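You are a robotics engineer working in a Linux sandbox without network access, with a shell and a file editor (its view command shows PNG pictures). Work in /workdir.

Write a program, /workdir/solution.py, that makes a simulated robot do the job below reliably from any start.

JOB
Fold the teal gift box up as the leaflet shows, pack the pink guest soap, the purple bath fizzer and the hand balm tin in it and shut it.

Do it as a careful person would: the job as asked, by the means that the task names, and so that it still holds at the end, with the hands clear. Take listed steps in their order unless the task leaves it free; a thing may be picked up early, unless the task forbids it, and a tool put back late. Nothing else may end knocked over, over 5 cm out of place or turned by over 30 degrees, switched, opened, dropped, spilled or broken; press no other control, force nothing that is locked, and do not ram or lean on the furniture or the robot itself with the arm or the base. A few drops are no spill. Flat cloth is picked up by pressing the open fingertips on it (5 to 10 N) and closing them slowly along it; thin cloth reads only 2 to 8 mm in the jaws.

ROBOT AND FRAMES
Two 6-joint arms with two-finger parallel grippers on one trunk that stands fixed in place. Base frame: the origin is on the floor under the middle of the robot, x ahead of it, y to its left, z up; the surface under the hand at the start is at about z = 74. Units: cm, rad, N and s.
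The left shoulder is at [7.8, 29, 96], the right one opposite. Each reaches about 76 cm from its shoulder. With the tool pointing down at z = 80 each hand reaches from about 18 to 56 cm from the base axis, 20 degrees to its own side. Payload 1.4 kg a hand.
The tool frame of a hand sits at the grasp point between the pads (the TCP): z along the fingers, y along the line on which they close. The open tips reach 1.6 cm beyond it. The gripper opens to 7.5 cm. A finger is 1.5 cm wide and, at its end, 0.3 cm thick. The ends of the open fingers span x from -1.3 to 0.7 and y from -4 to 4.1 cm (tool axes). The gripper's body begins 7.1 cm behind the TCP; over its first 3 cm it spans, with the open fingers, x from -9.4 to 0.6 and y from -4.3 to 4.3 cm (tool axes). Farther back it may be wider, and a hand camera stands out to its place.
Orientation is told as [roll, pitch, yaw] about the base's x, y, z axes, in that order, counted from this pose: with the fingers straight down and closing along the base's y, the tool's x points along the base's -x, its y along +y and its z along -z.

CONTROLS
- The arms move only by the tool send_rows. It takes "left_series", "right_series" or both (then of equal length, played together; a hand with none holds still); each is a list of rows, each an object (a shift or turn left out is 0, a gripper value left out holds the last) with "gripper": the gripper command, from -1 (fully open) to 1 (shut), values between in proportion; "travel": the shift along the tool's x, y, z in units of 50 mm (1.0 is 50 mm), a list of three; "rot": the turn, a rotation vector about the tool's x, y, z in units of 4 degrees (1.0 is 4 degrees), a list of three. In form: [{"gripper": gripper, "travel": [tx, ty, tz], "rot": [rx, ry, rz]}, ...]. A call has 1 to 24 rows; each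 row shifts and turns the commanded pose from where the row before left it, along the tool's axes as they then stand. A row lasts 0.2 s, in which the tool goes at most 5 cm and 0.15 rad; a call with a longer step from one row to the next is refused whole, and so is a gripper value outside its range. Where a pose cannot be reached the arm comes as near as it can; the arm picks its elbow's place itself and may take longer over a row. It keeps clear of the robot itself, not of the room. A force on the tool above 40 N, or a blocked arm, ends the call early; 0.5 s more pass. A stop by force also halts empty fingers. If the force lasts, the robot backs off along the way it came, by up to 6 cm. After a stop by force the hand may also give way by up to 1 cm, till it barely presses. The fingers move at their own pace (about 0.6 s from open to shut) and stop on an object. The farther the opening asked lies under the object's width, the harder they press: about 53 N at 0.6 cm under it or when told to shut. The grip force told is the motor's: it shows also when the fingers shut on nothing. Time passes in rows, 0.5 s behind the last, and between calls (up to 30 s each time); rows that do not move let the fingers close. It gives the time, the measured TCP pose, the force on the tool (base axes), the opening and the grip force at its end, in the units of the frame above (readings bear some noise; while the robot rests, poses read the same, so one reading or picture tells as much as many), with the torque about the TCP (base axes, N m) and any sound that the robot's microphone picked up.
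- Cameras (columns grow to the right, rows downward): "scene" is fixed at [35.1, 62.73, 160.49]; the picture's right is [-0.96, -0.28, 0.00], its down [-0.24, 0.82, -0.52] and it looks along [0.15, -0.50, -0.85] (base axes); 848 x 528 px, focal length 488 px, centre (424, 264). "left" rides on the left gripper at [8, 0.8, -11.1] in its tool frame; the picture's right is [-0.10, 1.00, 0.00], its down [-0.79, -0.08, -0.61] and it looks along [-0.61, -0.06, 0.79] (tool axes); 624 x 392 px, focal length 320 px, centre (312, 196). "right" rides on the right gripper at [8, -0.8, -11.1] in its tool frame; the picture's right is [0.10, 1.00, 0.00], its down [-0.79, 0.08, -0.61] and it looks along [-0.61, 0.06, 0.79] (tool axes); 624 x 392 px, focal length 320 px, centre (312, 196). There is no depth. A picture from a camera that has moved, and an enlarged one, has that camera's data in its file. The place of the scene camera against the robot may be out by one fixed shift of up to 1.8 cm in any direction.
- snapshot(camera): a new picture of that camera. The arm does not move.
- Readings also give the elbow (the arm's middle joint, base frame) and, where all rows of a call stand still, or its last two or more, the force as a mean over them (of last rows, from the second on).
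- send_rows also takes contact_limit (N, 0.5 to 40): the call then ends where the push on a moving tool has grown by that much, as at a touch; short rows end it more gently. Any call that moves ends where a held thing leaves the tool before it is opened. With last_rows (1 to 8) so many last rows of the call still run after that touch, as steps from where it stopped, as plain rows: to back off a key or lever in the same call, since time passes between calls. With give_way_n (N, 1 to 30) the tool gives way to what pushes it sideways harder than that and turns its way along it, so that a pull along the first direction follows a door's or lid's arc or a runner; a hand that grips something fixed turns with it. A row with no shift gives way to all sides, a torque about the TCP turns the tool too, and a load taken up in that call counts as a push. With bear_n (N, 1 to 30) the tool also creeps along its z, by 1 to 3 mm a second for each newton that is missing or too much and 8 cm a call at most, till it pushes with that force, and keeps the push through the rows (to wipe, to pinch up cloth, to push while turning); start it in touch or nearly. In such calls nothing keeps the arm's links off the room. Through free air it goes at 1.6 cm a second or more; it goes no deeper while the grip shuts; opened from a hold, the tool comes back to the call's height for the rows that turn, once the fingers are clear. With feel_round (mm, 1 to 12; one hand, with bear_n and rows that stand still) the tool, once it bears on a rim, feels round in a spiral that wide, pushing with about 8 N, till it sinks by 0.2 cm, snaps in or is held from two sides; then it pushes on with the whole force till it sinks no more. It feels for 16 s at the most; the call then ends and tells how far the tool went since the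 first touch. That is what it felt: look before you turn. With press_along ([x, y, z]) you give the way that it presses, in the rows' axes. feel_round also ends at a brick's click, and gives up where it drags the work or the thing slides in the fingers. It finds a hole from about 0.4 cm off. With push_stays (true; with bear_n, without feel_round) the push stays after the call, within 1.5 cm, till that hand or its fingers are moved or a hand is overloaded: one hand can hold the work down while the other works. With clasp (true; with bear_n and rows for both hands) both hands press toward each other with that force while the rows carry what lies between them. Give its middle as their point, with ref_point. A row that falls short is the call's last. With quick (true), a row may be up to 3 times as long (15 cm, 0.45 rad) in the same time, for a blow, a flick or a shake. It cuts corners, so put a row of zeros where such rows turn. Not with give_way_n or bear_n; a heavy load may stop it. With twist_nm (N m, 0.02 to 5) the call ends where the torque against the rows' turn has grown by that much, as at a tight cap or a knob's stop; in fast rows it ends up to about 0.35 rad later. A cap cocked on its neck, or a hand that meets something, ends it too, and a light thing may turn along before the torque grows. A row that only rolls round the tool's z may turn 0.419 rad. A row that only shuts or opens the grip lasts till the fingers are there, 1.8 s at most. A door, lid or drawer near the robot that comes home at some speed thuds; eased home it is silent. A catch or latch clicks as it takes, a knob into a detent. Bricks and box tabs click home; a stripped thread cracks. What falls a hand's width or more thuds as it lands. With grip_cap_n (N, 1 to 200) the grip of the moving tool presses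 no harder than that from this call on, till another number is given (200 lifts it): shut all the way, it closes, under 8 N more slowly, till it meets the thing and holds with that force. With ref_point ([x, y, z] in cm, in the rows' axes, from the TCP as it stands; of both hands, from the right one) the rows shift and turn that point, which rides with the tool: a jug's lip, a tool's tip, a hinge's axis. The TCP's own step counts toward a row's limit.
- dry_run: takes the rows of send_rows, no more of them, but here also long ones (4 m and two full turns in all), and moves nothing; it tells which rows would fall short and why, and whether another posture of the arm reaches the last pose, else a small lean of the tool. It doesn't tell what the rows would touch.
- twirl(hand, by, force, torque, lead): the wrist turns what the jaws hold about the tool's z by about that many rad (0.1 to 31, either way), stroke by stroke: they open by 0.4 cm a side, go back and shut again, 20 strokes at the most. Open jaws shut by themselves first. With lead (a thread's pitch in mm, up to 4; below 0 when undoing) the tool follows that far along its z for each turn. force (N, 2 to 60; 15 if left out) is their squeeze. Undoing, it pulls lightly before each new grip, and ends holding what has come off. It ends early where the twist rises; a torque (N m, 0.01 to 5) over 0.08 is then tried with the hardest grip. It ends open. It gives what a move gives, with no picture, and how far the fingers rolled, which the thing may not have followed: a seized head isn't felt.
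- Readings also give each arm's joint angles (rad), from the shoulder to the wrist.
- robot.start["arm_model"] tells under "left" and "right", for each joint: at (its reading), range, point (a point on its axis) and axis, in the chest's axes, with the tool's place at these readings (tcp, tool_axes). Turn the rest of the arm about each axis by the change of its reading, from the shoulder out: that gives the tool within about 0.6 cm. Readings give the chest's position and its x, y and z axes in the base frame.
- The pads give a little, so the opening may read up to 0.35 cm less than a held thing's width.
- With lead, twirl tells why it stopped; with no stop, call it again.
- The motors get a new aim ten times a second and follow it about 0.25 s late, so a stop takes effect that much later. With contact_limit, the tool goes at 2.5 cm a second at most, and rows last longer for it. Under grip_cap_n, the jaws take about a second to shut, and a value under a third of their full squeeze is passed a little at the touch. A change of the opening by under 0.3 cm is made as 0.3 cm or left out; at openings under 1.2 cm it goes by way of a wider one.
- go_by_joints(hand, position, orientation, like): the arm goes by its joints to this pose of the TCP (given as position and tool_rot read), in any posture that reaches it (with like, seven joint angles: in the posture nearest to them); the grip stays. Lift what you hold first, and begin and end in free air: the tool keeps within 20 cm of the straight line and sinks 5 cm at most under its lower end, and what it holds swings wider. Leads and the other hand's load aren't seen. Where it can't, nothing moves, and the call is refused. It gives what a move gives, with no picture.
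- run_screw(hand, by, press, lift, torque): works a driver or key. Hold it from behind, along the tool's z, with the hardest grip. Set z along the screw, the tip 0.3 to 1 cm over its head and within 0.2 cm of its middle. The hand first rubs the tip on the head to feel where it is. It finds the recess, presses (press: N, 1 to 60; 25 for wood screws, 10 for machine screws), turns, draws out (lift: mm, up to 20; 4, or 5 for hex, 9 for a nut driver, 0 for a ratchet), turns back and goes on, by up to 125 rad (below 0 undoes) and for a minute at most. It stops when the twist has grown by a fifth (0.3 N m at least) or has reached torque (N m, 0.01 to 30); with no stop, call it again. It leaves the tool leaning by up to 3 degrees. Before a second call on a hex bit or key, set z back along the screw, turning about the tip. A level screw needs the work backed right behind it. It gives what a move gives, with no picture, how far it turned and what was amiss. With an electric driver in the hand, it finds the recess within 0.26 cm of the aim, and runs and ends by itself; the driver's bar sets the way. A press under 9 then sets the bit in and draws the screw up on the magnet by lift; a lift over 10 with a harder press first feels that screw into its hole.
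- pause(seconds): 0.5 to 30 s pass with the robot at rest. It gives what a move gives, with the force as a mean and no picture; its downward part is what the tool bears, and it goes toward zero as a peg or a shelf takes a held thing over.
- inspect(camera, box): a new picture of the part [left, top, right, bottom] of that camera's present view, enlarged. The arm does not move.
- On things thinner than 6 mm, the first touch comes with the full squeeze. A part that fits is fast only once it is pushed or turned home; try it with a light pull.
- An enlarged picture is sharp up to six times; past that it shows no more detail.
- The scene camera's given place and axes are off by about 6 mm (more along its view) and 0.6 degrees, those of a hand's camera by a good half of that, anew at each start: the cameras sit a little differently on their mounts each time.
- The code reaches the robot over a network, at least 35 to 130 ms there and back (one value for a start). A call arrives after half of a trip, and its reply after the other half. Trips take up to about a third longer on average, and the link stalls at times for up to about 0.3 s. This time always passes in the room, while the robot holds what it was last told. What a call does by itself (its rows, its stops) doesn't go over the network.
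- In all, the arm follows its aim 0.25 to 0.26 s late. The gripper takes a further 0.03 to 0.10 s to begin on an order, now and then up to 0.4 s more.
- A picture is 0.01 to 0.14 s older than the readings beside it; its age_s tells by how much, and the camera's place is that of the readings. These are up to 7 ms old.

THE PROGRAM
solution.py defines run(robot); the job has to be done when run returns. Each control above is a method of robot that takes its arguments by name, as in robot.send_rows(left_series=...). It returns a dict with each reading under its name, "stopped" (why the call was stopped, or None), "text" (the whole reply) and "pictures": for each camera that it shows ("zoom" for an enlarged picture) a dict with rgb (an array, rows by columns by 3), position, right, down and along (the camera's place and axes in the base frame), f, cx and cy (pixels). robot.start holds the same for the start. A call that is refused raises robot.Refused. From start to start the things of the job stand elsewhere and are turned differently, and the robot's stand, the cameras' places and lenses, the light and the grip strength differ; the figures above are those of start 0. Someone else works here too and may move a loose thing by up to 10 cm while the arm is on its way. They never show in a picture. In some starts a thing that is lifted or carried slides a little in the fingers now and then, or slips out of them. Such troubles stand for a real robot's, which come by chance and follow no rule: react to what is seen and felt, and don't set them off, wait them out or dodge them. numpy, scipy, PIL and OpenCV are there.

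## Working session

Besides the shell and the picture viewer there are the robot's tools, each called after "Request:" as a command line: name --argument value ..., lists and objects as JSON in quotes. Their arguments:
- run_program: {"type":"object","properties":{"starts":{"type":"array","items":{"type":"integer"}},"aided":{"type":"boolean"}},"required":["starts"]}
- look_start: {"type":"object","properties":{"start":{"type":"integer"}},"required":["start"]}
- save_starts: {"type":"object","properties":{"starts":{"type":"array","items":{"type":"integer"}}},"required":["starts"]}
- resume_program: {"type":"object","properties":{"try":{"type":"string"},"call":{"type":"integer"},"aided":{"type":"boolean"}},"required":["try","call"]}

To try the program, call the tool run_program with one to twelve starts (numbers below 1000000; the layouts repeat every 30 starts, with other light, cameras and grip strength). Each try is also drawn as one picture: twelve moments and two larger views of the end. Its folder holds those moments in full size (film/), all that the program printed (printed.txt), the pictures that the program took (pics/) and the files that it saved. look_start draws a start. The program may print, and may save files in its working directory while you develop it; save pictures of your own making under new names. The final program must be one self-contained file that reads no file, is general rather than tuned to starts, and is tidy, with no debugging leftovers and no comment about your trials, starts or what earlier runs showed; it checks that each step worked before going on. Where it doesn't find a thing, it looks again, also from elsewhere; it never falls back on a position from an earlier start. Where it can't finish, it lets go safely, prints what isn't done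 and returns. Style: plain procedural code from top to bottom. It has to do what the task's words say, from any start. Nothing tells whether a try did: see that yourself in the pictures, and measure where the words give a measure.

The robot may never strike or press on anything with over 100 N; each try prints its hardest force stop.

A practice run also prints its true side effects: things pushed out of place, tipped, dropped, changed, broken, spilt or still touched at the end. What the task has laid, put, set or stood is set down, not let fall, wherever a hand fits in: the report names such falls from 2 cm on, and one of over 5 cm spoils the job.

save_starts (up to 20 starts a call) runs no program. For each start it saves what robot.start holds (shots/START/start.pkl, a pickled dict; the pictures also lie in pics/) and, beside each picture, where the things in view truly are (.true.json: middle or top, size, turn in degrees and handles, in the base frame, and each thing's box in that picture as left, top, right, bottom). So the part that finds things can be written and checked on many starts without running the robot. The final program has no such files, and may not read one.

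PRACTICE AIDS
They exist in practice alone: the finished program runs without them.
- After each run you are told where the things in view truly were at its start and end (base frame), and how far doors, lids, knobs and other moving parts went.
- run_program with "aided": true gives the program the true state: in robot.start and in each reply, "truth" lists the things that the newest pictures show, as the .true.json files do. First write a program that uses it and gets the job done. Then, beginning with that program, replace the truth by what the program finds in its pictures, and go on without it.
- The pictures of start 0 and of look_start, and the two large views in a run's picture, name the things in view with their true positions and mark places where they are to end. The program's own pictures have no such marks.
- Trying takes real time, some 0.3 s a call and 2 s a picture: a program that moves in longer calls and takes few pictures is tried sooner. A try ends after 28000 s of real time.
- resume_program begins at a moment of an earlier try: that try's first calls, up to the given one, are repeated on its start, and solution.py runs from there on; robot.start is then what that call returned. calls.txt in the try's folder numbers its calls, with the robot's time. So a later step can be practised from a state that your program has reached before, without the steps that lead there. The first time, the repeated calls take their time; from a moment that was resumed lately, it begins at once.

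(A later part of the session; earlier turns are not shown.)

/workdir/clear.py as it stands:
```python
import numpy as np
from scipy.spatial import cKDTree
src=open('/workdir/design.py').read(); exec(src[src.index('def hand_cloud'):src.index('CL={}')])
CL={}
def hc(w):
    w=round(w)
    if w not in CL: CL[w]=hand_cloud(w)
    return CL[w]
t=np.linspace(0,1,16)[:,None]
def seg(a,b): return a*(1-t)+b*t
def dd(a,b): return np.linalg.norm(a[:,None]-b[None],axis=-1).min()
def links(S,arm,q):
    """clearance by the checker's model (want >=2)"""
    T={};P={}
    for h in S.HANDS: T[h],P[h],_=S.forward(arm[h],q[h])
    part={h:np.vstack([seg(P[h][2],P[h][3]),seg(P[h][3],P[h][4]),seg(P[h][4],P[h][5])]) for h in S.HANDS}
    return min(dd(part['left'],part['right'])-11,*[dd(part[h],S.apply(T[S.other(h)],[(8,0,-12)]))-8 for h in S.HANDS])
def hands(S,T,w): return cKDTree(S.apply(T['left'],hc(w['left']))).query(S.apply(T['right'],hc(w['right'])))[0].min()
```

```bash
cd /workdir && ls && wc -l src/*.py exph.py exp.py mock.py clear.py design.py dev.py && cat src/a_core.py src/b_model.py
```

```text
a.png
all.png
b.png
build.py
clear.py
d2.py
d3.py
d4.py
design.py
dev.py
exp.py
exp_lid.py
exph.py
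exph_old.py
kin1.py
kin2.py
kin3.py
lg.sh
mock.py
mont.py
o1.txt
o2.txt
obs.pkl
obs2.pkl
pics
plat.py
rect.py
rect2.py
runs
shape.py
shots
solution.py
src
start0
stiff.py
t.py
tips.py
  152 src/a_core.py
   81 src/b_model.py
  134 src/c_vis.py
  152 src/d_move.py
  108 src/e_cal.py
  223 exph.py
   27 exp.py
   67 mock.py
   18 clear.py
   97 design.py
   22 dev.py
 1081 total
import re

import numpy as np
import cv2
from scipy.spatial.transform import Rotation

TABLE = 74.0
HANDS = ("left", "right")
SIDE = {"left": 1, "right": -1}
TIP = np.array([0.0, 0.0, 1.6])           # middle of the shut fingertips, tool frame
APEXES = np.array([[0.55, -3.9, 1.6], [0.55, 3.9, 1.6]])    # the open fingertips' corners on the camera's side
UP = np.array([0.0, 0.0, 1.0])
TEAL = 0.3                                # log(green / red) above which a pixel is card


# ---------------------------------------------------------------- geometry

def unit(v):
    v = np.asarray(v, float)
    return v / np.linalg.norm(v)


def cross(a, b):
    return np.array([a[1] * b[2] - a[2] * b[1], a[2] * b[0] - a[0] * b[2], a[0] * b[1] - a[1] * b[0]])


def turn(vec):
    """Rotation matrix of a rotation vector (rad)."""
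    return cv2.Rodrigues(np.asarray(vec, float))[0]


def turn_vec(rot):
    return Rotation.from_matrix(rot).as_rotvec()


def pose(rot=None, at=(0, 0, 0)):
    T = np.eye(4)
    if rot is not None:
        T[:3, :3] = rot
    T[:3, 3] = at
    return T


def inv(T):
    return pose(T[:3, :3].T, -T[:3, :3].T @ T[:3, 3])


def apply(T, points):
    return np.asarray(points, float) @ T[:3, :3].T + T[:3, 3]


def about(point, vec):
    """Pose that turns by a rotation vector about an axis through a point."""
    rot = turn(vec)
    return pose(rot, point - rot @ point)


def nudge(x):
    """Pose of a shift and a rotation vector."""
    return pose(turn(x[3:]), x[:3])


def flat_pose(x, y, yaw_deg):
    return pose(turn(UP * np.radians(yaw_deg)), (x, y, TABLE))


def yaw_of(T):
    return np.degrees(np.arctan2(T[1, 0], T[0, 0]))


def wrap(deg):
    return (deg + 180.0) % 360.0 - 180.0


def blend(A, B, t):
    rot = A[:3, :3] @ turn(t * turn_vec(A[:3, :3].T @ B[:3, :3]))
    return pose(rot, A[:3, 3] + t * (B[:3, 3] - A[:3, 3]))


def heading(deg):
    return np.array([np.cos(np.radians(deg)), np.sin(np.radians(deg)), 0.0])


def aim(face, lean=0.0, toward=0.0):
    """Tool axes: fingers down and camera on the side `face` (degrees about z), then the
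    fingers swung by `lean` degrees toward the direction `toward`."""
    x = heading(face)
    rot = np.stack([x, cross(-UP, x), -UP], axis=1)
    return turn(cross(heading(toward), UP) * np.radians(lean)) @ rot


def tool_at(point, rot, on_tool=TIP):
    """Tool pose that brings the point `on_tool` to `point`."""
    return pose(rot, np.asarray(point, float) - rot @ on_tool)


# ---------------------------------------------------------------- arms

def other(hand):
    return HANDS[hand == "left"]


def make_arm(start, hand):
    model = start["arm_model"][hand]
    used = [0, 1, 3, 4, 5, 6]
    chest = pose(np.array(start["chest axes"]).T, start["chest position"])
    u, _, vt = np.linalg.svd(np.array(model["tool_axes"]).T)
    return {"at": np.array(model["at"])[used], "range": np.array(model["range"])[used],
            "point": apply(chest, np.array(model["point"])[used]),
            "axis": np.array([unit(chest[:3, :3] @ model["axis"][i]) for i in used]),
            "tool": chest @ pose(u @ vt, model["tcp"])}


def forward(arm, q):
    """Tool pose, and a point and the direction of each joint's axis."""
    T = np.eye(4)
    points, axes = [], []
    for p, a, d in zip(arm["point"], arm["axis"], q - arm["at"]):
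        points.append(T[:3, :3] @ p + T[:3, 3])
        axes.append(T[:3, :3] @ a)
        T = T @ about(p, a * d)
    return T @ arm["tool"], np.array(points), np.array(axes)


def solve_joints(arm, goal, q, limits=None):
    """Joint angles nearest to a tool pose, and by how much (cm) they miss it."""
    q = np.array(q, float)
    low, high = (arm["range"] if limits is None else limits).T
    for _ in range(40):
        T, points, axes = forward(arm, q)
        err = np.r_[goal[:3, 3] - T[:3, 3], 15 * turn_vec(goal[:3, :3] @ T[:3, :3].T)]
        miss = np.linalg.norm(err)
        if miss < 0.02:
            break
        J = np.vstack([np.cross(axes, T[:3, 3] - points).T, 15 * axes.T])
        slope = J.T @ err
        J = J * ~(((q <= low) & (slope < 0)) | ((q >= high) & (slope > 0)))
        step = np.linalg.solve(J.T @ J + 0.5 * np.eye(6), J.T @ err)
        moved = np.clip(q + step * 0.4 / max(0.4, np.abs(step).max()), low, high)
        if np.abs(moved - q).max() < 2e-4:
            break
        q = moved
    return q, miss


def read_pose(reply, hand):
    rot = Rotation.from_euler("xyz", reply[hand + "_tool_rot"]).as_matrix()
    return pose(rot @ np.diag([-1.0, 1.0, -1.0]), reply[hand + "_position"])


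def read_joints(reply, hand):
    return np.array(reply[hand + "_joint angles"])[[0, 1, 3, 4, 5, 6]]


# ---------------------------------------------------------------- the blank

THICK = 0.26


def mirrored(outline):
    return [(-u, v) for u, v in reversed(outline)]


def both_halves(half):
    return half + mirrored(half)


def make_panels():
    """Each panel of the flat blank: parent, a point of its crease, the crease's direction, outline.
    Box frame: origin under the middle of the floor, u across, v toward the lid, z up."""
    panels = {"floor": (None, (0, 0), (1, 0, 0), both_halves([(9.65, -8.15), (9.65, 8.15)])),
              "front": ("floor", (0, -8.15), (-1, 0, 0), both_halves([(9.75, -13.45), (9.7, -8.15)])),
              "top": ("front", (0, -13.45), (-1, 0, 0), both_halves([(9.3, -14.2), (9.3, -13.45)])),
              "inner": ("top", (0, -14.2), (-1, 0, 0),
                        both_halves([(3.4, -19.3), (3.8, -19.62), (6.8, -19.62), (7.2, -19.3),
                                     (9.0, -19.3), (9.3, -14.2)])),
              "back": ("floor", (0, 8.15), (1, 0, 0), both_halves([(9.6, 8.15), (9.6, 13.45)])),
              "lid": ("back", (0, 13.45), (1, 0, 0), both_halves([(9.2, 13.45), (9.2, 28.8)])),
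              "flap": ("lid", (0, 28.8), (1, 0, 0), both_halves([(8.65, 28.8), (7.5, 33.25)]))}
    for s, sign in (("+", 1), ("-", -1)):
        for name, parent, at, axis, outline in (
                ("side", "floor", (9.65, 0), (0, -sign, 0), [(9.65, -7.9), (14.9, -7.9), (14.9, 7.9), (9.65, 7.9)]),
                ("front ear", "side" + s, (0, -7.9), (-1, 0, 0),
                 [(9.9, -7.9), (9.9, -13.85), (13.65, -13.85), (14.7, -11.8), (14.7, -7.9)]),
                ("back ear", "side" + s, (0, 7.9), (1, 0, 0),
                 [(14.7, 7.9), (14.7, 11.8), (13.65, 13.85), (9.9, 13.85), (9.9, 7.9)]),
                ("wing", "lid", (9.2, 0), (0, -sign, 0),
                 [(9.2, 14.1), (9.9, 14.2), (10.75, 14.65), (11.7, 15.6), (12.75, 17.25), (13.6, 19.0),
                  (13.6, 26.3), (9.2, 28.2)])):
            panels[name + s] = (parent, (sign * at[0], at[1]), axis, outline if sign > 0 else mirrored(outline))
    return {name: {"parent": parent, "crease": np.array([*at, THICK / 2]), "axis": np.array(axis, float),
                   "outline": np.array(outline)} for name, (parent, at, axis, outline) in panels.items()}


PANELS = make_panels()
SLOTS = [np.array([(a, -7.85), (a, -7.35), (b, -7.35), (b, -7.85)]) for a, b in ((3.55, 7.15), (-7.15, -3.55))]


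def panel_poses(folds):
    """Pose of each panel in the box frame, for the creases' angles (degrees)."""
    poses = {"floor": np.eye(4)}
    for name, panel in PANELS.items():
        if panel["parent"]:
            poses[name] = poses[panel["parent"]] @ about(panel["crease"], panel["axis"] * np.radians(folds.get(name, 0)))
    return poses


def inside(points, outline):
    """Which 2-D points lie in a polygon."""
    a, b = outline, np.roll(outline, -1, axis=0)
    x, y = points[:, :1], points[:, 1:2]
    slope = (b[:, 0] - a[:, 0]) / (b[:, 1] - a[:, 1] + 1e-12)
    return (((a[:, 1] > y) != (b[:, 1] > y)) & (x < a[:, 0] + slope * (y - a[:, 1]))).sum(1) % 2 == 1


def make_rim(spacing=0.6):
    """Points along all panels' outlines: panel index, place, outward normal, and whether it is a crease."""
    index, places, normals = [], [], []
    loops = [(i, p["outline"]) for i, p in enumerate(PANELS.values())] + [(0, slot) for slot in SLOTS]
    for i, outline in loops:
        for a, b in zip(outline, np.roll(outline, -1, axis=0)):
            count = int(round(np.linalg.norm(b - a) / spacing))
            for t in (np.arange(count) + 0.5) / max(count, 1):
                index.append(i)
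                places.append([*(a + t * (b - a)), THICK / 2])
                normals.append(unit([b[1] - a[1], a[0] - b[0], 0]))
    index, places, normals = np.array(index), np.array(places), np.array(normals)
    beyond = (places + 0.05 * normals)[:, :2]
    crease = np.any([inside(beyond, p["outline"]) & (index != i) for i, p in enumerate(PANELS.values())], axis=0)
    return {"panel": index, "at": places, "out": normals, "crease": crease}


RIM = make_rim()
```

```bash
cd /workdir && cat src/c_vis.py src/d_move.py
```

```text
# ---------------------------------------------------------------- pictures

GRID = 0.5                                # cm a pixel in views from above
GRID_X, GRID_Y = np.arange(0, 100, GRID), np.arange(-70, 85, GRID)


def camera_pose(picture):
    u, _, vt = np.linalg.svd(np.stack([picture["right"], picture["down"], picture["along"]], axis=1))
    return pose(u @ vt, picture["position"])


def pixels(picture, points):
    """Pixel places of points given in the camera's frame."""
    depth = np.maximum(points[..., 2:], 0.5)
    return points[..., :2] / depth * picture["f"] + (picture["cx"] - 0.5, picture["cy"] - 0.5)


def in_view(picture, points, margin=3):
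    height, width = picture["rgb"].shape[:2]
    places = pixels(picture, points)
    return (points[..., 2] > 3) & (places > margin).all(-1) & (places < (width - 1 - margin, height - 1 - margin)).all(-1)


def sample(image, places):
    flat = places.reshape(-1, places.shape[-2], 2).astype(np.float32)
    values = cv2.remap(image, flat[..., 0], flat[..., 1], cv2.INTER_LINEAR, borderMode=cv2.BORDER_REPLICATE)
    return values.reshape(places.shape[:-1] + image.shape[2:])


def tealness(picture):
    rgb = cv2.GaussianBlur(picture["rgb"].astype(np.float32), (0, 0), 0.8) + 6
    return np.log(rgb[..., 1] / rgb[..., 0]) - picture.get("cast", 0)


def from_above(picture, camera, image, height=0.0):
    """An image of the picture's size, laid on a level plane: rows along x, columns along y; and what of it is in view."""
    x, y = np.meshgrid(GRID_X, GRID_Y, indexing="ij")
    points = apply(inv(camera), np.stack([x, y, np.full(x.shape, TABLE + height)], axis=-1))
    return sample(image, pixels(picture, points)), in_view(picture, points)


def colour_cast(picture, camera):
    """How much greener than usual a camera shows the blank, which has to be in view."""
    teal, seen = from_above(picture, camera, tealness(picture))
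    seen &= (np.abs(GRID_X - 46) < 24)[:, None] & (np.abs(GRID_Y - 22) < 38)
    return np.percentile(teal[seen], 92) - 0.62


def find_blank(picture, camera):
    """Where the flat blank covers the most teal, and the share of it that is seen teal."""
    teal, seen = from_above(picture, camera, tealness(picture), THICK)
    votes = cv2.copyMakeBorder((np.where(teal > TEAL, 1.0, -0.3) * seen).astype(np.float32), 72, 72, 72, 72, cv2.BORDER_CONSTANT)
    best = (-np.inf, None)
    for yaw in range(0, 360, 3):
        shape = np.zeros((145, 145), np.float32)
        for panel in PANELS.values():
            corners = panel["outline"] @ flat_pose(0, 0, yaw)[:2, :2].T / GRID + 72
            cv2.fillPoly(shape, [np.round(corners[:, ::-1] * 16).astype(np.int32)], 1.0, shift=4)
        score = cv2.matchTemplate(votes, shape, cv2.TM_CCORR) / shape.sum()
        row, column = np.unravel_index(score.argmax(), score.shape)
        if score[row, column] > best[0]:
            best = (score[row, column], flat_pose(GRID_X[row], GRID_Y[column], yaw))
    return best[1], best[0]


def covered(poses, eye, points, short_of=None):
    """Which rays from the eye through the points meet a panel (at least `short_of` cm before the point)."""
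    hit = np.zeros(len(points), bool)
    for name, T in poses.items():
        back = inv(T)
        e, p = apply(back, eye), apply(back, points)
        t = (THICK / 2 - e[2]) / (p[:, 2] - e[2] + 1e-9)
        ok = (t > 0) & ~hit
        if short_of is not None:
            ok &= (1 - t) * np.linalg.norm(p - e, axis=1) > short_of
        at = (e + t[ok, None] * (p[ok] - e))[:, :2]
        within = inside(at, PANELS[name]["outline"])
        if name == "floor":
            within &= ~(inside(at, SLOTS[0]) | inside(at, SLOTS[1]))
        hit[ok] |= within
    return hit


def fit_flat(picture, view, reaches=(24, 12, 6, 3, 3)):
    """Fits the view (box frame to camera frame) to the flat blank's outline. Also gives the fit's
    information matrix, and how many points of the outline agree with it."""
    teal = tealness(picture)
    poses = panel_poses({})
    rim, out = RIM["at"][~RIM["crease"]], RIM["out"][~RIM["crease"]]
    for reach in reaches:
        eye = inv(view)[:3, 3]
        at = rim + np.where(((eye - rim) * out).sum(1) > 0, -1, 1)[:, None] * UP * THICK / 2
        points = apply(view, at)
        places = pixels(picture, points)
        along = pixels(picture, apply(view, at + 0.1 * np.cross(UP, out))) - places
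        normals = along[:, ::-1] * (1, -1) / (np.linalg.norm(along, axis=1)[:, None] + 1e-9)
        normals *= np.sign(((pixels(picture, apply(view, at + 0.1 * out)) - places) * normals).sum(1))[:, None]
        use = in_view(picture, points) & ~covered(poses, eye, rim + 0.4 * out)
        if use.sum() < 20:
            return view, np.zeros((6, 6)), 0
        points, places, normals = points[use], places[use], normals[use]
        steps = np.arange(-reach - 3, reach + 3.1, 0.5)
        profile = sample(teal, places[:, None] + normals[:, None] * steps[:, None])
        drop = (profile[:, 4:-8] - profile[:, 8:-4]) * ((profile[:, :-12] > TEAL) & (profile[:, 12:] < TEAL - 0.1))
        drop *= 1 - 0.3 * np.abs(steps[6:-6]) / reach
        found = drop.max(1) > 0.15
        points, normals, off = points[found], normals[found], steps[6:-6][drop.argmax(1)][found]
        slope = np.c_[normals, -(normals * points[:, :2]).sum(1) / points[:, 2]] * (picture["f"] / points[:, 2:])
        J = np.c_[slope, np.cross(points, slope)]
        x = np.zeros(6)
        for scale in (reach, reach / 2, reach / 4, max(reach / 6, 0.7)):
            weight = 1 / (1 + ((J @ x - off) / scale) ** 2) ** 2
            information = J.T @ (J * weight[:, None]) + np.diag([0.5] * 3 + [200] * 3)
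            x = np.linalg.solve(information, J.T @ (weight * off))
        view = nudge(x) @ view
    return view, information, int((np.abs(J @ x - off) < 1.2).sum())


def find_apexes(pictures, mount):
    """Pixel places of the two open fingertips: the tops of what stays dark in all of a hand's pictures."""
    green = np.median([cv2.GaussianBlur(p["rgb"][..., 1].astype(np.float32), (0, 0), 0.6) for p in pictures], axis=0)
    places = []
    for u, v in np.round(pixels(pictures[0], apply(inv(mount), APEXES))).astype(int):
        patch = cv2.resize(green[v - 30:v + 40, u - 35:u + 35], None, fx=4, fy=4, interpolation=cv2.INTER_LINEAR)
        dark = patch < (np.percentile(patch[-40:], 8) + np.median(patch[:60])) / 2
        count, labels, stats, _ = cv2.connectedComponentsWithStats(dark.astype(np.uint8))
        if count < 2:
            return None
        rows, columns = np.nonzero(labels == 1 + stats[1:, cv2.CC_STAT_AREA].argmax())
        top = rows < rows.min() + 8
        places.append((u - 35 + (columns[top].mean() - 1.5) / 4, v - 30 + (rows.min() - 2) / 4))
    return np.array(places)


# ---------------------------------------------------------------- moving

STIFFNESS = np.array([80.0, 80, 80, 10, 10, 10])          # of the joints' control, N m per rad
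FLEX = np.radians([0.15, 0.05, 0.02, 0.6, 0.55, 0.4])      # beyond the motors, rad per N m
FRICTION = np.array([0.4, 0.7, 0.7, 0.06, 0.06, 0.06])    # N m
NO_PUSH = np.zeros(3)


def connect(robot):
    start = robot.start
    rig = {"robot": robot, "reply": start,
           "arm": {h: make_arm(start, h) for h in HANDS},
           "command": {h: read_pose(start, h) for h in HANDS},
           "width": {h: start[h + "_grip_width"] for h in HANDS},
           "dq": {h: np.zeros(6) for h in HANDS}, "aim": {}, "tip": {h: TIP for h in HANDS},
           "mount": {camera: np.zeros(6) for camera in HANDS + ("scene",)}, "cast": {}}
    return rig


def motor_torque(rig, hand):
    q = read_joints(rig["reply"], hand)
    return STIFFNESS * (solve_joints(rig["arm"][hand], rig["command"][hand], q)[0] - q)


def joints(rig, hand):
    """The true joint angles."""
    return read_joints(rig["reply"], hand) + rig["dq"][hand] - FLEX * motor_torque(rig, hand)


def actual(rig, hand):
    arm, reply = rig["arm"][hand], rig["reply"]
    return forward(arm, joints(rig, hand))[0] @ inv(forward(arm, read_joints(reply, hand))[0]) @ read_pose(reply, hand)


def levers(arm, q, tip):
    """Joint torques (N m) per newton at the fingertips."""
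    T, points, axes = forward(arm, q)
    return np.cross(axes, apply(T, tip) - points) / 100


def felt(rig, hand):
    """The force that the fingertips exert, from how far the joints lag behind their command."""
    lever = levers(rig["arm"][hand], read_joints(rig["reply"], hand), rig["tip"][hand])
    return np.linalg.lstsq(lever / FRICTION[:, None], motor_torque(rig, hand) / FRICTION, rcond=None)[0]


def aimed(rig, hand):
    return rig["aim"].get(hand) or (actual(rig, hand), NO_PUSH, rig["width"][hand])


def limits(rig, hand):
    """The range of the true joint angles that moves are planned in: short of the ends, the elbow never straight."""
    span = rig["arm"][hand]["range"] + rig["dq"][hand][:, None] + (0.05, -0.05)
    span[2, 0] = 0.55
    return span


def command_for(rig, hand, q, push):
    """The pose to command so that the arm stands at the true joint angles q and exerts the force `push`."""
    arm = rig["arm"][hand]
    return forward(arm, q - rig["dq"][hand] + levers(arm, q, rig["tip"][hand]) @ push * (1 / STIFFNESS + FLEX))[0]


def rows_between(A, B, step=4.9, twist=0.145):
    d = inv(A) @ B
    return max(1, int(np.ceil(max(np.linalg.norm(d[:3, 3]) / step, np.linalg.norm(turn_vec(d[:3, :3])) / twist) - 1e-6)))


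def send(rig, commands, **options):
    """Plays equally long lists of (commanded pose, opening) for one or both hands. False if they were cut short."""
    rows, poses = {h: [] for h in commands}, {h: [rig["command"][h]] for h in commands}
    for goals in zip(*commands.values()):
        count = max(rows_between(poses[h][-1], goal) for h, (goal, _) in zip(commands, goals))
        for hand, (goal, width) in zip(commands, goals):
            first, rig["width"][hand] = poses[hand][-1], width
            for t in (np.arange(count) + 1) / count:
                poses[hand].append(blend(first, goal, t))
                step = inv(poses[hand][-2]) @ poses[hand][-1]
                rows[hand].append({"travel": (step[:3, 3] / 5).tolist(), "gripper": float(np.clip(1 - width / 3.75, -1, 1)),
                                   "rot": (np.degrees(turn_vec(step[:3, :3])) / 4).tolist()})
    for first in range(0, len(rows[hand]), 24):
        reply = rig["reply"] = rig["robot"].send_rows(**{h + "_series": r[first:first + 24] for h, r in rows.items()}, **options)
        short = re.search(r"\(row (\d+):[^)]*short by ([\d.]+) cm", reply["text"])
        for hand in commands:
            rig["command"][hand] = poses[hand][:first + 25][-1]
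            if short:
                A, B = poses[hand][first + int(short[1]) - 1:][:2]
                rig["command"][hand] = blend(B, A, min(1, float(short[2]) / max(0.1, np.linalg.norm(B[:3, 3] - A[:3, 3]))))
            if reply["stopped"]:
                rig["command"][hand] = read_pose(reply, hand)
            if short or reply["stopped"]:
                rig["aim"].pop(hand, None)
        if short or reply["stopped"]:
            log("  STOP", reply["time_s"], reply["stopped"], [l[:200] for l in reply["text"].split("\n") if "short" in l])
            return False
    return True


def glide(rig, paths, step=2.5, **options):
    """Moves through waypoints (tool pose, force to exert, opening or None), `step` cm a row."""
    commands = {h: [] for h in paths}
    last = {h: aimed(rig, h) for h in paths}
    q = {h: joints(rig, h) for h in paths}
    for k in range(max(len(p) for p in paths.values())):
        goals = {h: p[min(k, len(p) - 1)] for h, p in paths.items()}
        goals = {h: (T, push, last[h][2] if width is None else width) for h, (T, push, width) in goals.items()}
        count = max(max(rows_between(last[h][0], goals[h][0], step, min(0.13, 0.08 * step + 0.03)),
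                        int(np.ceil(np.linalg.norm(goals[h][1] - last[h][1]) / (4 * step)))) for h in paths)
        for h in paths:
            (A, push_a, width_a), (B, push_b, width_b) = last[h], goals[h]
            for t in (np.arange(count) + 1) / count:
                q[h], miss = solve_joints(rig["arm"][h], blend(A, B, t), q[h], limits(rig, h))
                if miss > 0.3 and t == 1: log("  MISS", h, round(miss, 1), q[h])
                commands[h].append((command_for(rig, h, q[h], push_a + t * (push_b - push_a)), width_a + t * (width_b - width_a)))
        last = goals
    rig["aim"].update(last)
    return send(rig, commands, **options)


def best_joints(rig, hand, T, q=None):
    """Joint angles for a pose, with the wrist rolled whichever way reaches it, and their miss."""
    q = joints(rig, hand) if q is None else q
    best = None
    for roll in (q[5], -1.4, 0, 1.4):
        found = solve_joints(rig["arm"][hand], T, np.r_[q[:5], roll], limits(rig, hand))
        if best is None or found[1] < best[1] - 0.05:
            best = found
        if found[1] < 0.05:
            break
    return best


def transit(rig, goals, height=11):
    """Goes up to `height` above the table, over to each goal by the joints, and down to it."""
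    paths = {}
    for hand, (T, _, width) in goals.items():
        arm, now = rig["arm"][hand], actual(rig, hand)
        first, last = (pose(P[:3, :3], (*P[:2, 3], max(P[2, 3], TABLE + height + TIP[2]))) for P in (now, T))
        qa = solve_joints(arm, first, joints(rig, hand), limits(rig, hand))[0]
        qb = best_joints(rig, hand, last, qa)[0]
        paths[hand] = [(now, NO_PUSH, None), (forward(arm, qa)[0], NO_PUSH, None)]
        paths[hand] += [(forward(arm, qa + t * (qb - qa))[0], NO_PUSH, width) for t in (0.25, 0.5, 0.75, 1)] + [(T, NO_PUSH, None)] * 2
    return glide(rig, paths, 3.5)


def park(rig, hand):
    s = SIDE[hand]
    T = tool_at((28, 36 * s, 94), aim(180 - 20 * s))
    if np.linalg.norm(actual(rig, hand)[:3, 3] - T[:3, 3]) > 3:
        transit(rig, {hand: (T, NO_PUSH, None)})
```

```bash
cd /workdir && cat src/e_cal.py exp.py
```

```text
# ---------------------------------------------------------------- calibration

SPREAD = np.r_[np.radians([0.8, 0.8, 1.0, 2.0, 2.0, 4.0]), [0.4] * 3, np.radians([0.4] * 3)]    # joints, camera mount
ARM_NOISE = np.r_[[0.1] * 3, np.radians([0.3] * 3)]


def take(rig, camera):
    """A new picture, with the camera's true pose as far as it is known."""
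    picture = dict(rig["robot"].snapshot(camera=camera)["pictures"][camera], cast=rig["cast"].get(camera, 0))
    picture["pose"] = camera_pose(picture) @ nudge(rig["mount"][camera])
    if camera in HANDS:
        picture["pose"] = actual(rig, camera) @ inv(read_pose(rig["reply"], camera)) @ picture["pose"]
    return picture


def least_squares(residuals, x, rounds=3):
    for _ in range(rounds):
        now = residuals(x)
        J = np.array([(residuals(x + 1e-4 * e) - now) / 1e-4 for e in np.eye(len(x))]).T
        x = x - np.linalg.lstsq(J, now, rcond=None)[0]
    return x


def view_error(rig, sight, offsets, box):
    """How far a measured view of the box is from the one that follows from the arm's joints, in units of its noise."""
    tool = forward(rig["arm"][sight["hand"]], sight["joints"] + offsets[:6])[0]
    d = sight["view"] @ inv(box) @ tool @ sight["mount"] @ nudge(offsets[6:])
    return sight["weight"] @ np.r_[d[:3, 3], turn_vec(d[:3, :3])]


def calibrate(rig, sights, box, apexes):
    """Finds the offsets of both arms' joints and cameras together with the blank's pose; gives that and the worst misfit."""
    def unpack(x):
        return box @ nudge(np.r_[x[:2], 0, 0, 0, x[2]]), {"left": x[3:15], "right": x[15:]}

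    def residuals(x):
        B, offsets = unpack(x)
        parts = [x[:3] / (2.0, 2.0, 0.05), x[3:] / np.tile(SPREAD, 2)]
        parts += [view_error(rig, sight, offsets[sight["hand"]], B) for sight in sights]
        for hand, (picture, mount, places) in apexes.items():
            parts.append((pixels(picture, apply(inv(mount @ nudge(offsets[hand][6:])), APEXES)) - places).ravel() / 1.5)
        return np.concatenate(parts)

    x = np.concatenate([np.zeros(3)] + [np.r_[rig["dq"][h], rig["mount"][h]] for h in HANDS])
    B, offsets = unpack(least_squares(residuals, x, 2))
    for hand in HANDS:
        rig["dq"][hand], rig["mount"][hand] = offsets[hand][:6], offsets[hand][6:]
    return B, [np.linalg.norm(view_error(rig, sight, offsets[sight["hand"]], B)) for sight in sights]


def sight_flat(rig, hand, box, rough):
    """Takes a picture of the flat blank and measures the camera's pose against it; None if that fails."""
    picture = take(rig, hand)
    if hand not in rig["cast"]:
        picture["cast"] = rig["cast"][hand] = colour_cast(picture, picture["pose"])
    view = inv(picture["pose"]) @ box
    guesses = np.random.default_rng(0).normal(size=(12 if rough else 3, 6)) * (1, 1, 1, 0.04, 0.04, 0.06)
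    fits = [fit_flat(picture, nudge(x * (k > 0)) @ view, (40, 24, 12, 6, 3, 3)) for k, x in enumerate(guesses)]
    view, information, agreeing = max(fits, key=lambda fit: fit[2])
    log("  sight", hand, agreeing, [f[2] for f in fits])
    if agreeing < 60:
        return None
    arm, reply = rig["arm"][hand], rig["reply"]
    noise = 9 * np.linalg.inv(information) + np.diag(ARM_NOISE ** 2)
    return {"hand": hand, "picture": picture, "view": view, "joints": joints(rig, hand) - rig["dq"][hand],
            "mount": inv(forward(arm, read_joints(reply, hand))[0]) @ camera_pose(picture),
            "weight": np.linalg.cholesky(np.linalg.inv(noise)).T}


def within_reach(rig, hand, T):
    """The pose, drawn toward the shoulder until the arm reaches it with ease."""
    T = T.copy()
    for _ in range(12):
        q, miss = best_joints(rig, hand, T)
        if miss < 0.1 and q[2] > 0.8:
            break
        T[:2, 3] += 2 * unit((24, 24 * SIDE[hand]) - T[:2, 3])
    return T


def survey(rig, box):
    """Looks at the flat blank with both hands from several sides and calibrates on it. Gives its pose, or None."""
    sights, apexes = [], {}
    for hand in HANDS:
        park(rig, other(hand))
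        s, pictures = SIDE[hand], []
        for face, lean, toward, height in ((0, 0, 0, 18), (60, 15, 0, 12), (0, 25, 180, 14), (-75, 0, 0, 12), (-85, 20, 90, 9), (-30, 20, -90, 10)):
            face = 180 + s * face
            at = box[:3, 3] + 5 * heading(face) + UP * height
            at[:2] = np.clip(at[:2], (32, -15), (44, 38))
            transit(rig, {hand: (within_reach(rig, hand, tool_at(at, aim(face, lean, s * toward))), NO_PUSH, 7.5)})
            sight = sight_flat(rig, hand, box, rough=len(pictures) < 3)
            if sight:
                sights.append(sight)
                pictures.append(sight["picture"])
                box, misfits = calibrate(rig, sights, box, apexes)
        if len(pictures) < 4:
            return None
        mount = inv(read_pose(rig["robot"].start, hand)) @ camera_pose(rig["robot"].start["pictures"][hand])
        places = find_apexes(pictures, mount)
        if places is not None:
            apexes[hand] = (pictures[0], mount, places)
    box, misfits = calibrate(rig, sights, box, apexes)
    log("  misfits", np.array(misfits), {h: a[2].ravel() for h, a in apexes.items()})
    for h in HANDS: log("  ", h, np.degrees(rig["dq"][h]), rig["mount"][h][:3], np.degrees(rig["mount"][h][3:]), rig["cast"][h])
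    return box if max(misfits) < 8 else None

def run(robot):
    rig=restore(robot,'047_start48','tray'); B=boxnow(rig); h='right'
    B2=flat_pose(40,-9,5); G=grip_side(rig,B,h,-1,2,28)
    glide(rig,{h:[P(blend(B,B2,t)@G) for t in np.linspace(0,1,5)]},1.2); see(rig); st(rig,B2,'dragged',[h]); B=boxnow(rig)
    for name,at,R,s in (('flap',(0,30.7),aim(90,30,270),-1),('wing+',(11.2,24),swing(aim(90,30,270),10,180),-1),('wing-',(-11.2,24),swing(aim(90,25,270),10,0),1)):
        if s>0: let_go(rig,h); G=None
        hold(rig,B,'left',at,R,15)
        for _ in range(3):
            if G is None: see(rig); B=boxnow(rig); G=grip_side(rig,B,h,s,2,28)
            if tip_over(rig,B,h,G,name,37): break
            G=None
        rise(rig,'left',3)
    let_go(rig,h); transit(rig,{'left':W(B,(0,38,12),aim(110,20,300),w=7.5)}); see(rig); st(rig,B,'free',[]); B=boxnow(rig); save(rig,'tilted')
    hold(rig,B,'right',(-1,19.2),aim(180,32,90),22)
    R=swing(aim(90,36,270),12,0)
    c=fold(rig,B,'left',(-9.2,25),180,4.4,R,w=7,r=3.5,lift_n=1.1,push=5.5)
    if ang(rig,'wing-')<40: return
    crush2(rig,B,'left',c,180,R)
    R=swing(aim(90,36,270),12,180)
    c=fold(rig,B,'left',(9.2,25),0,4.4,R,w=7,r=3.5,lift_n=1.1,push=5.5)
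    if ang(rig,'wing+')<40: return
    crush2(rig,B,'left',c,0,R); save(rig,'wings')
    R=swing(aim(180,25,270),8,0)
    c=fold(rig,B,'left',(3,28.8),90,4.45,R,w=7,r=3.5,lift_n=1.3,push=6.5)
    if ang(rig,'flap')<40: return
    crush2(rig,B,'left',c,90,R); save(rig,'flap')
```

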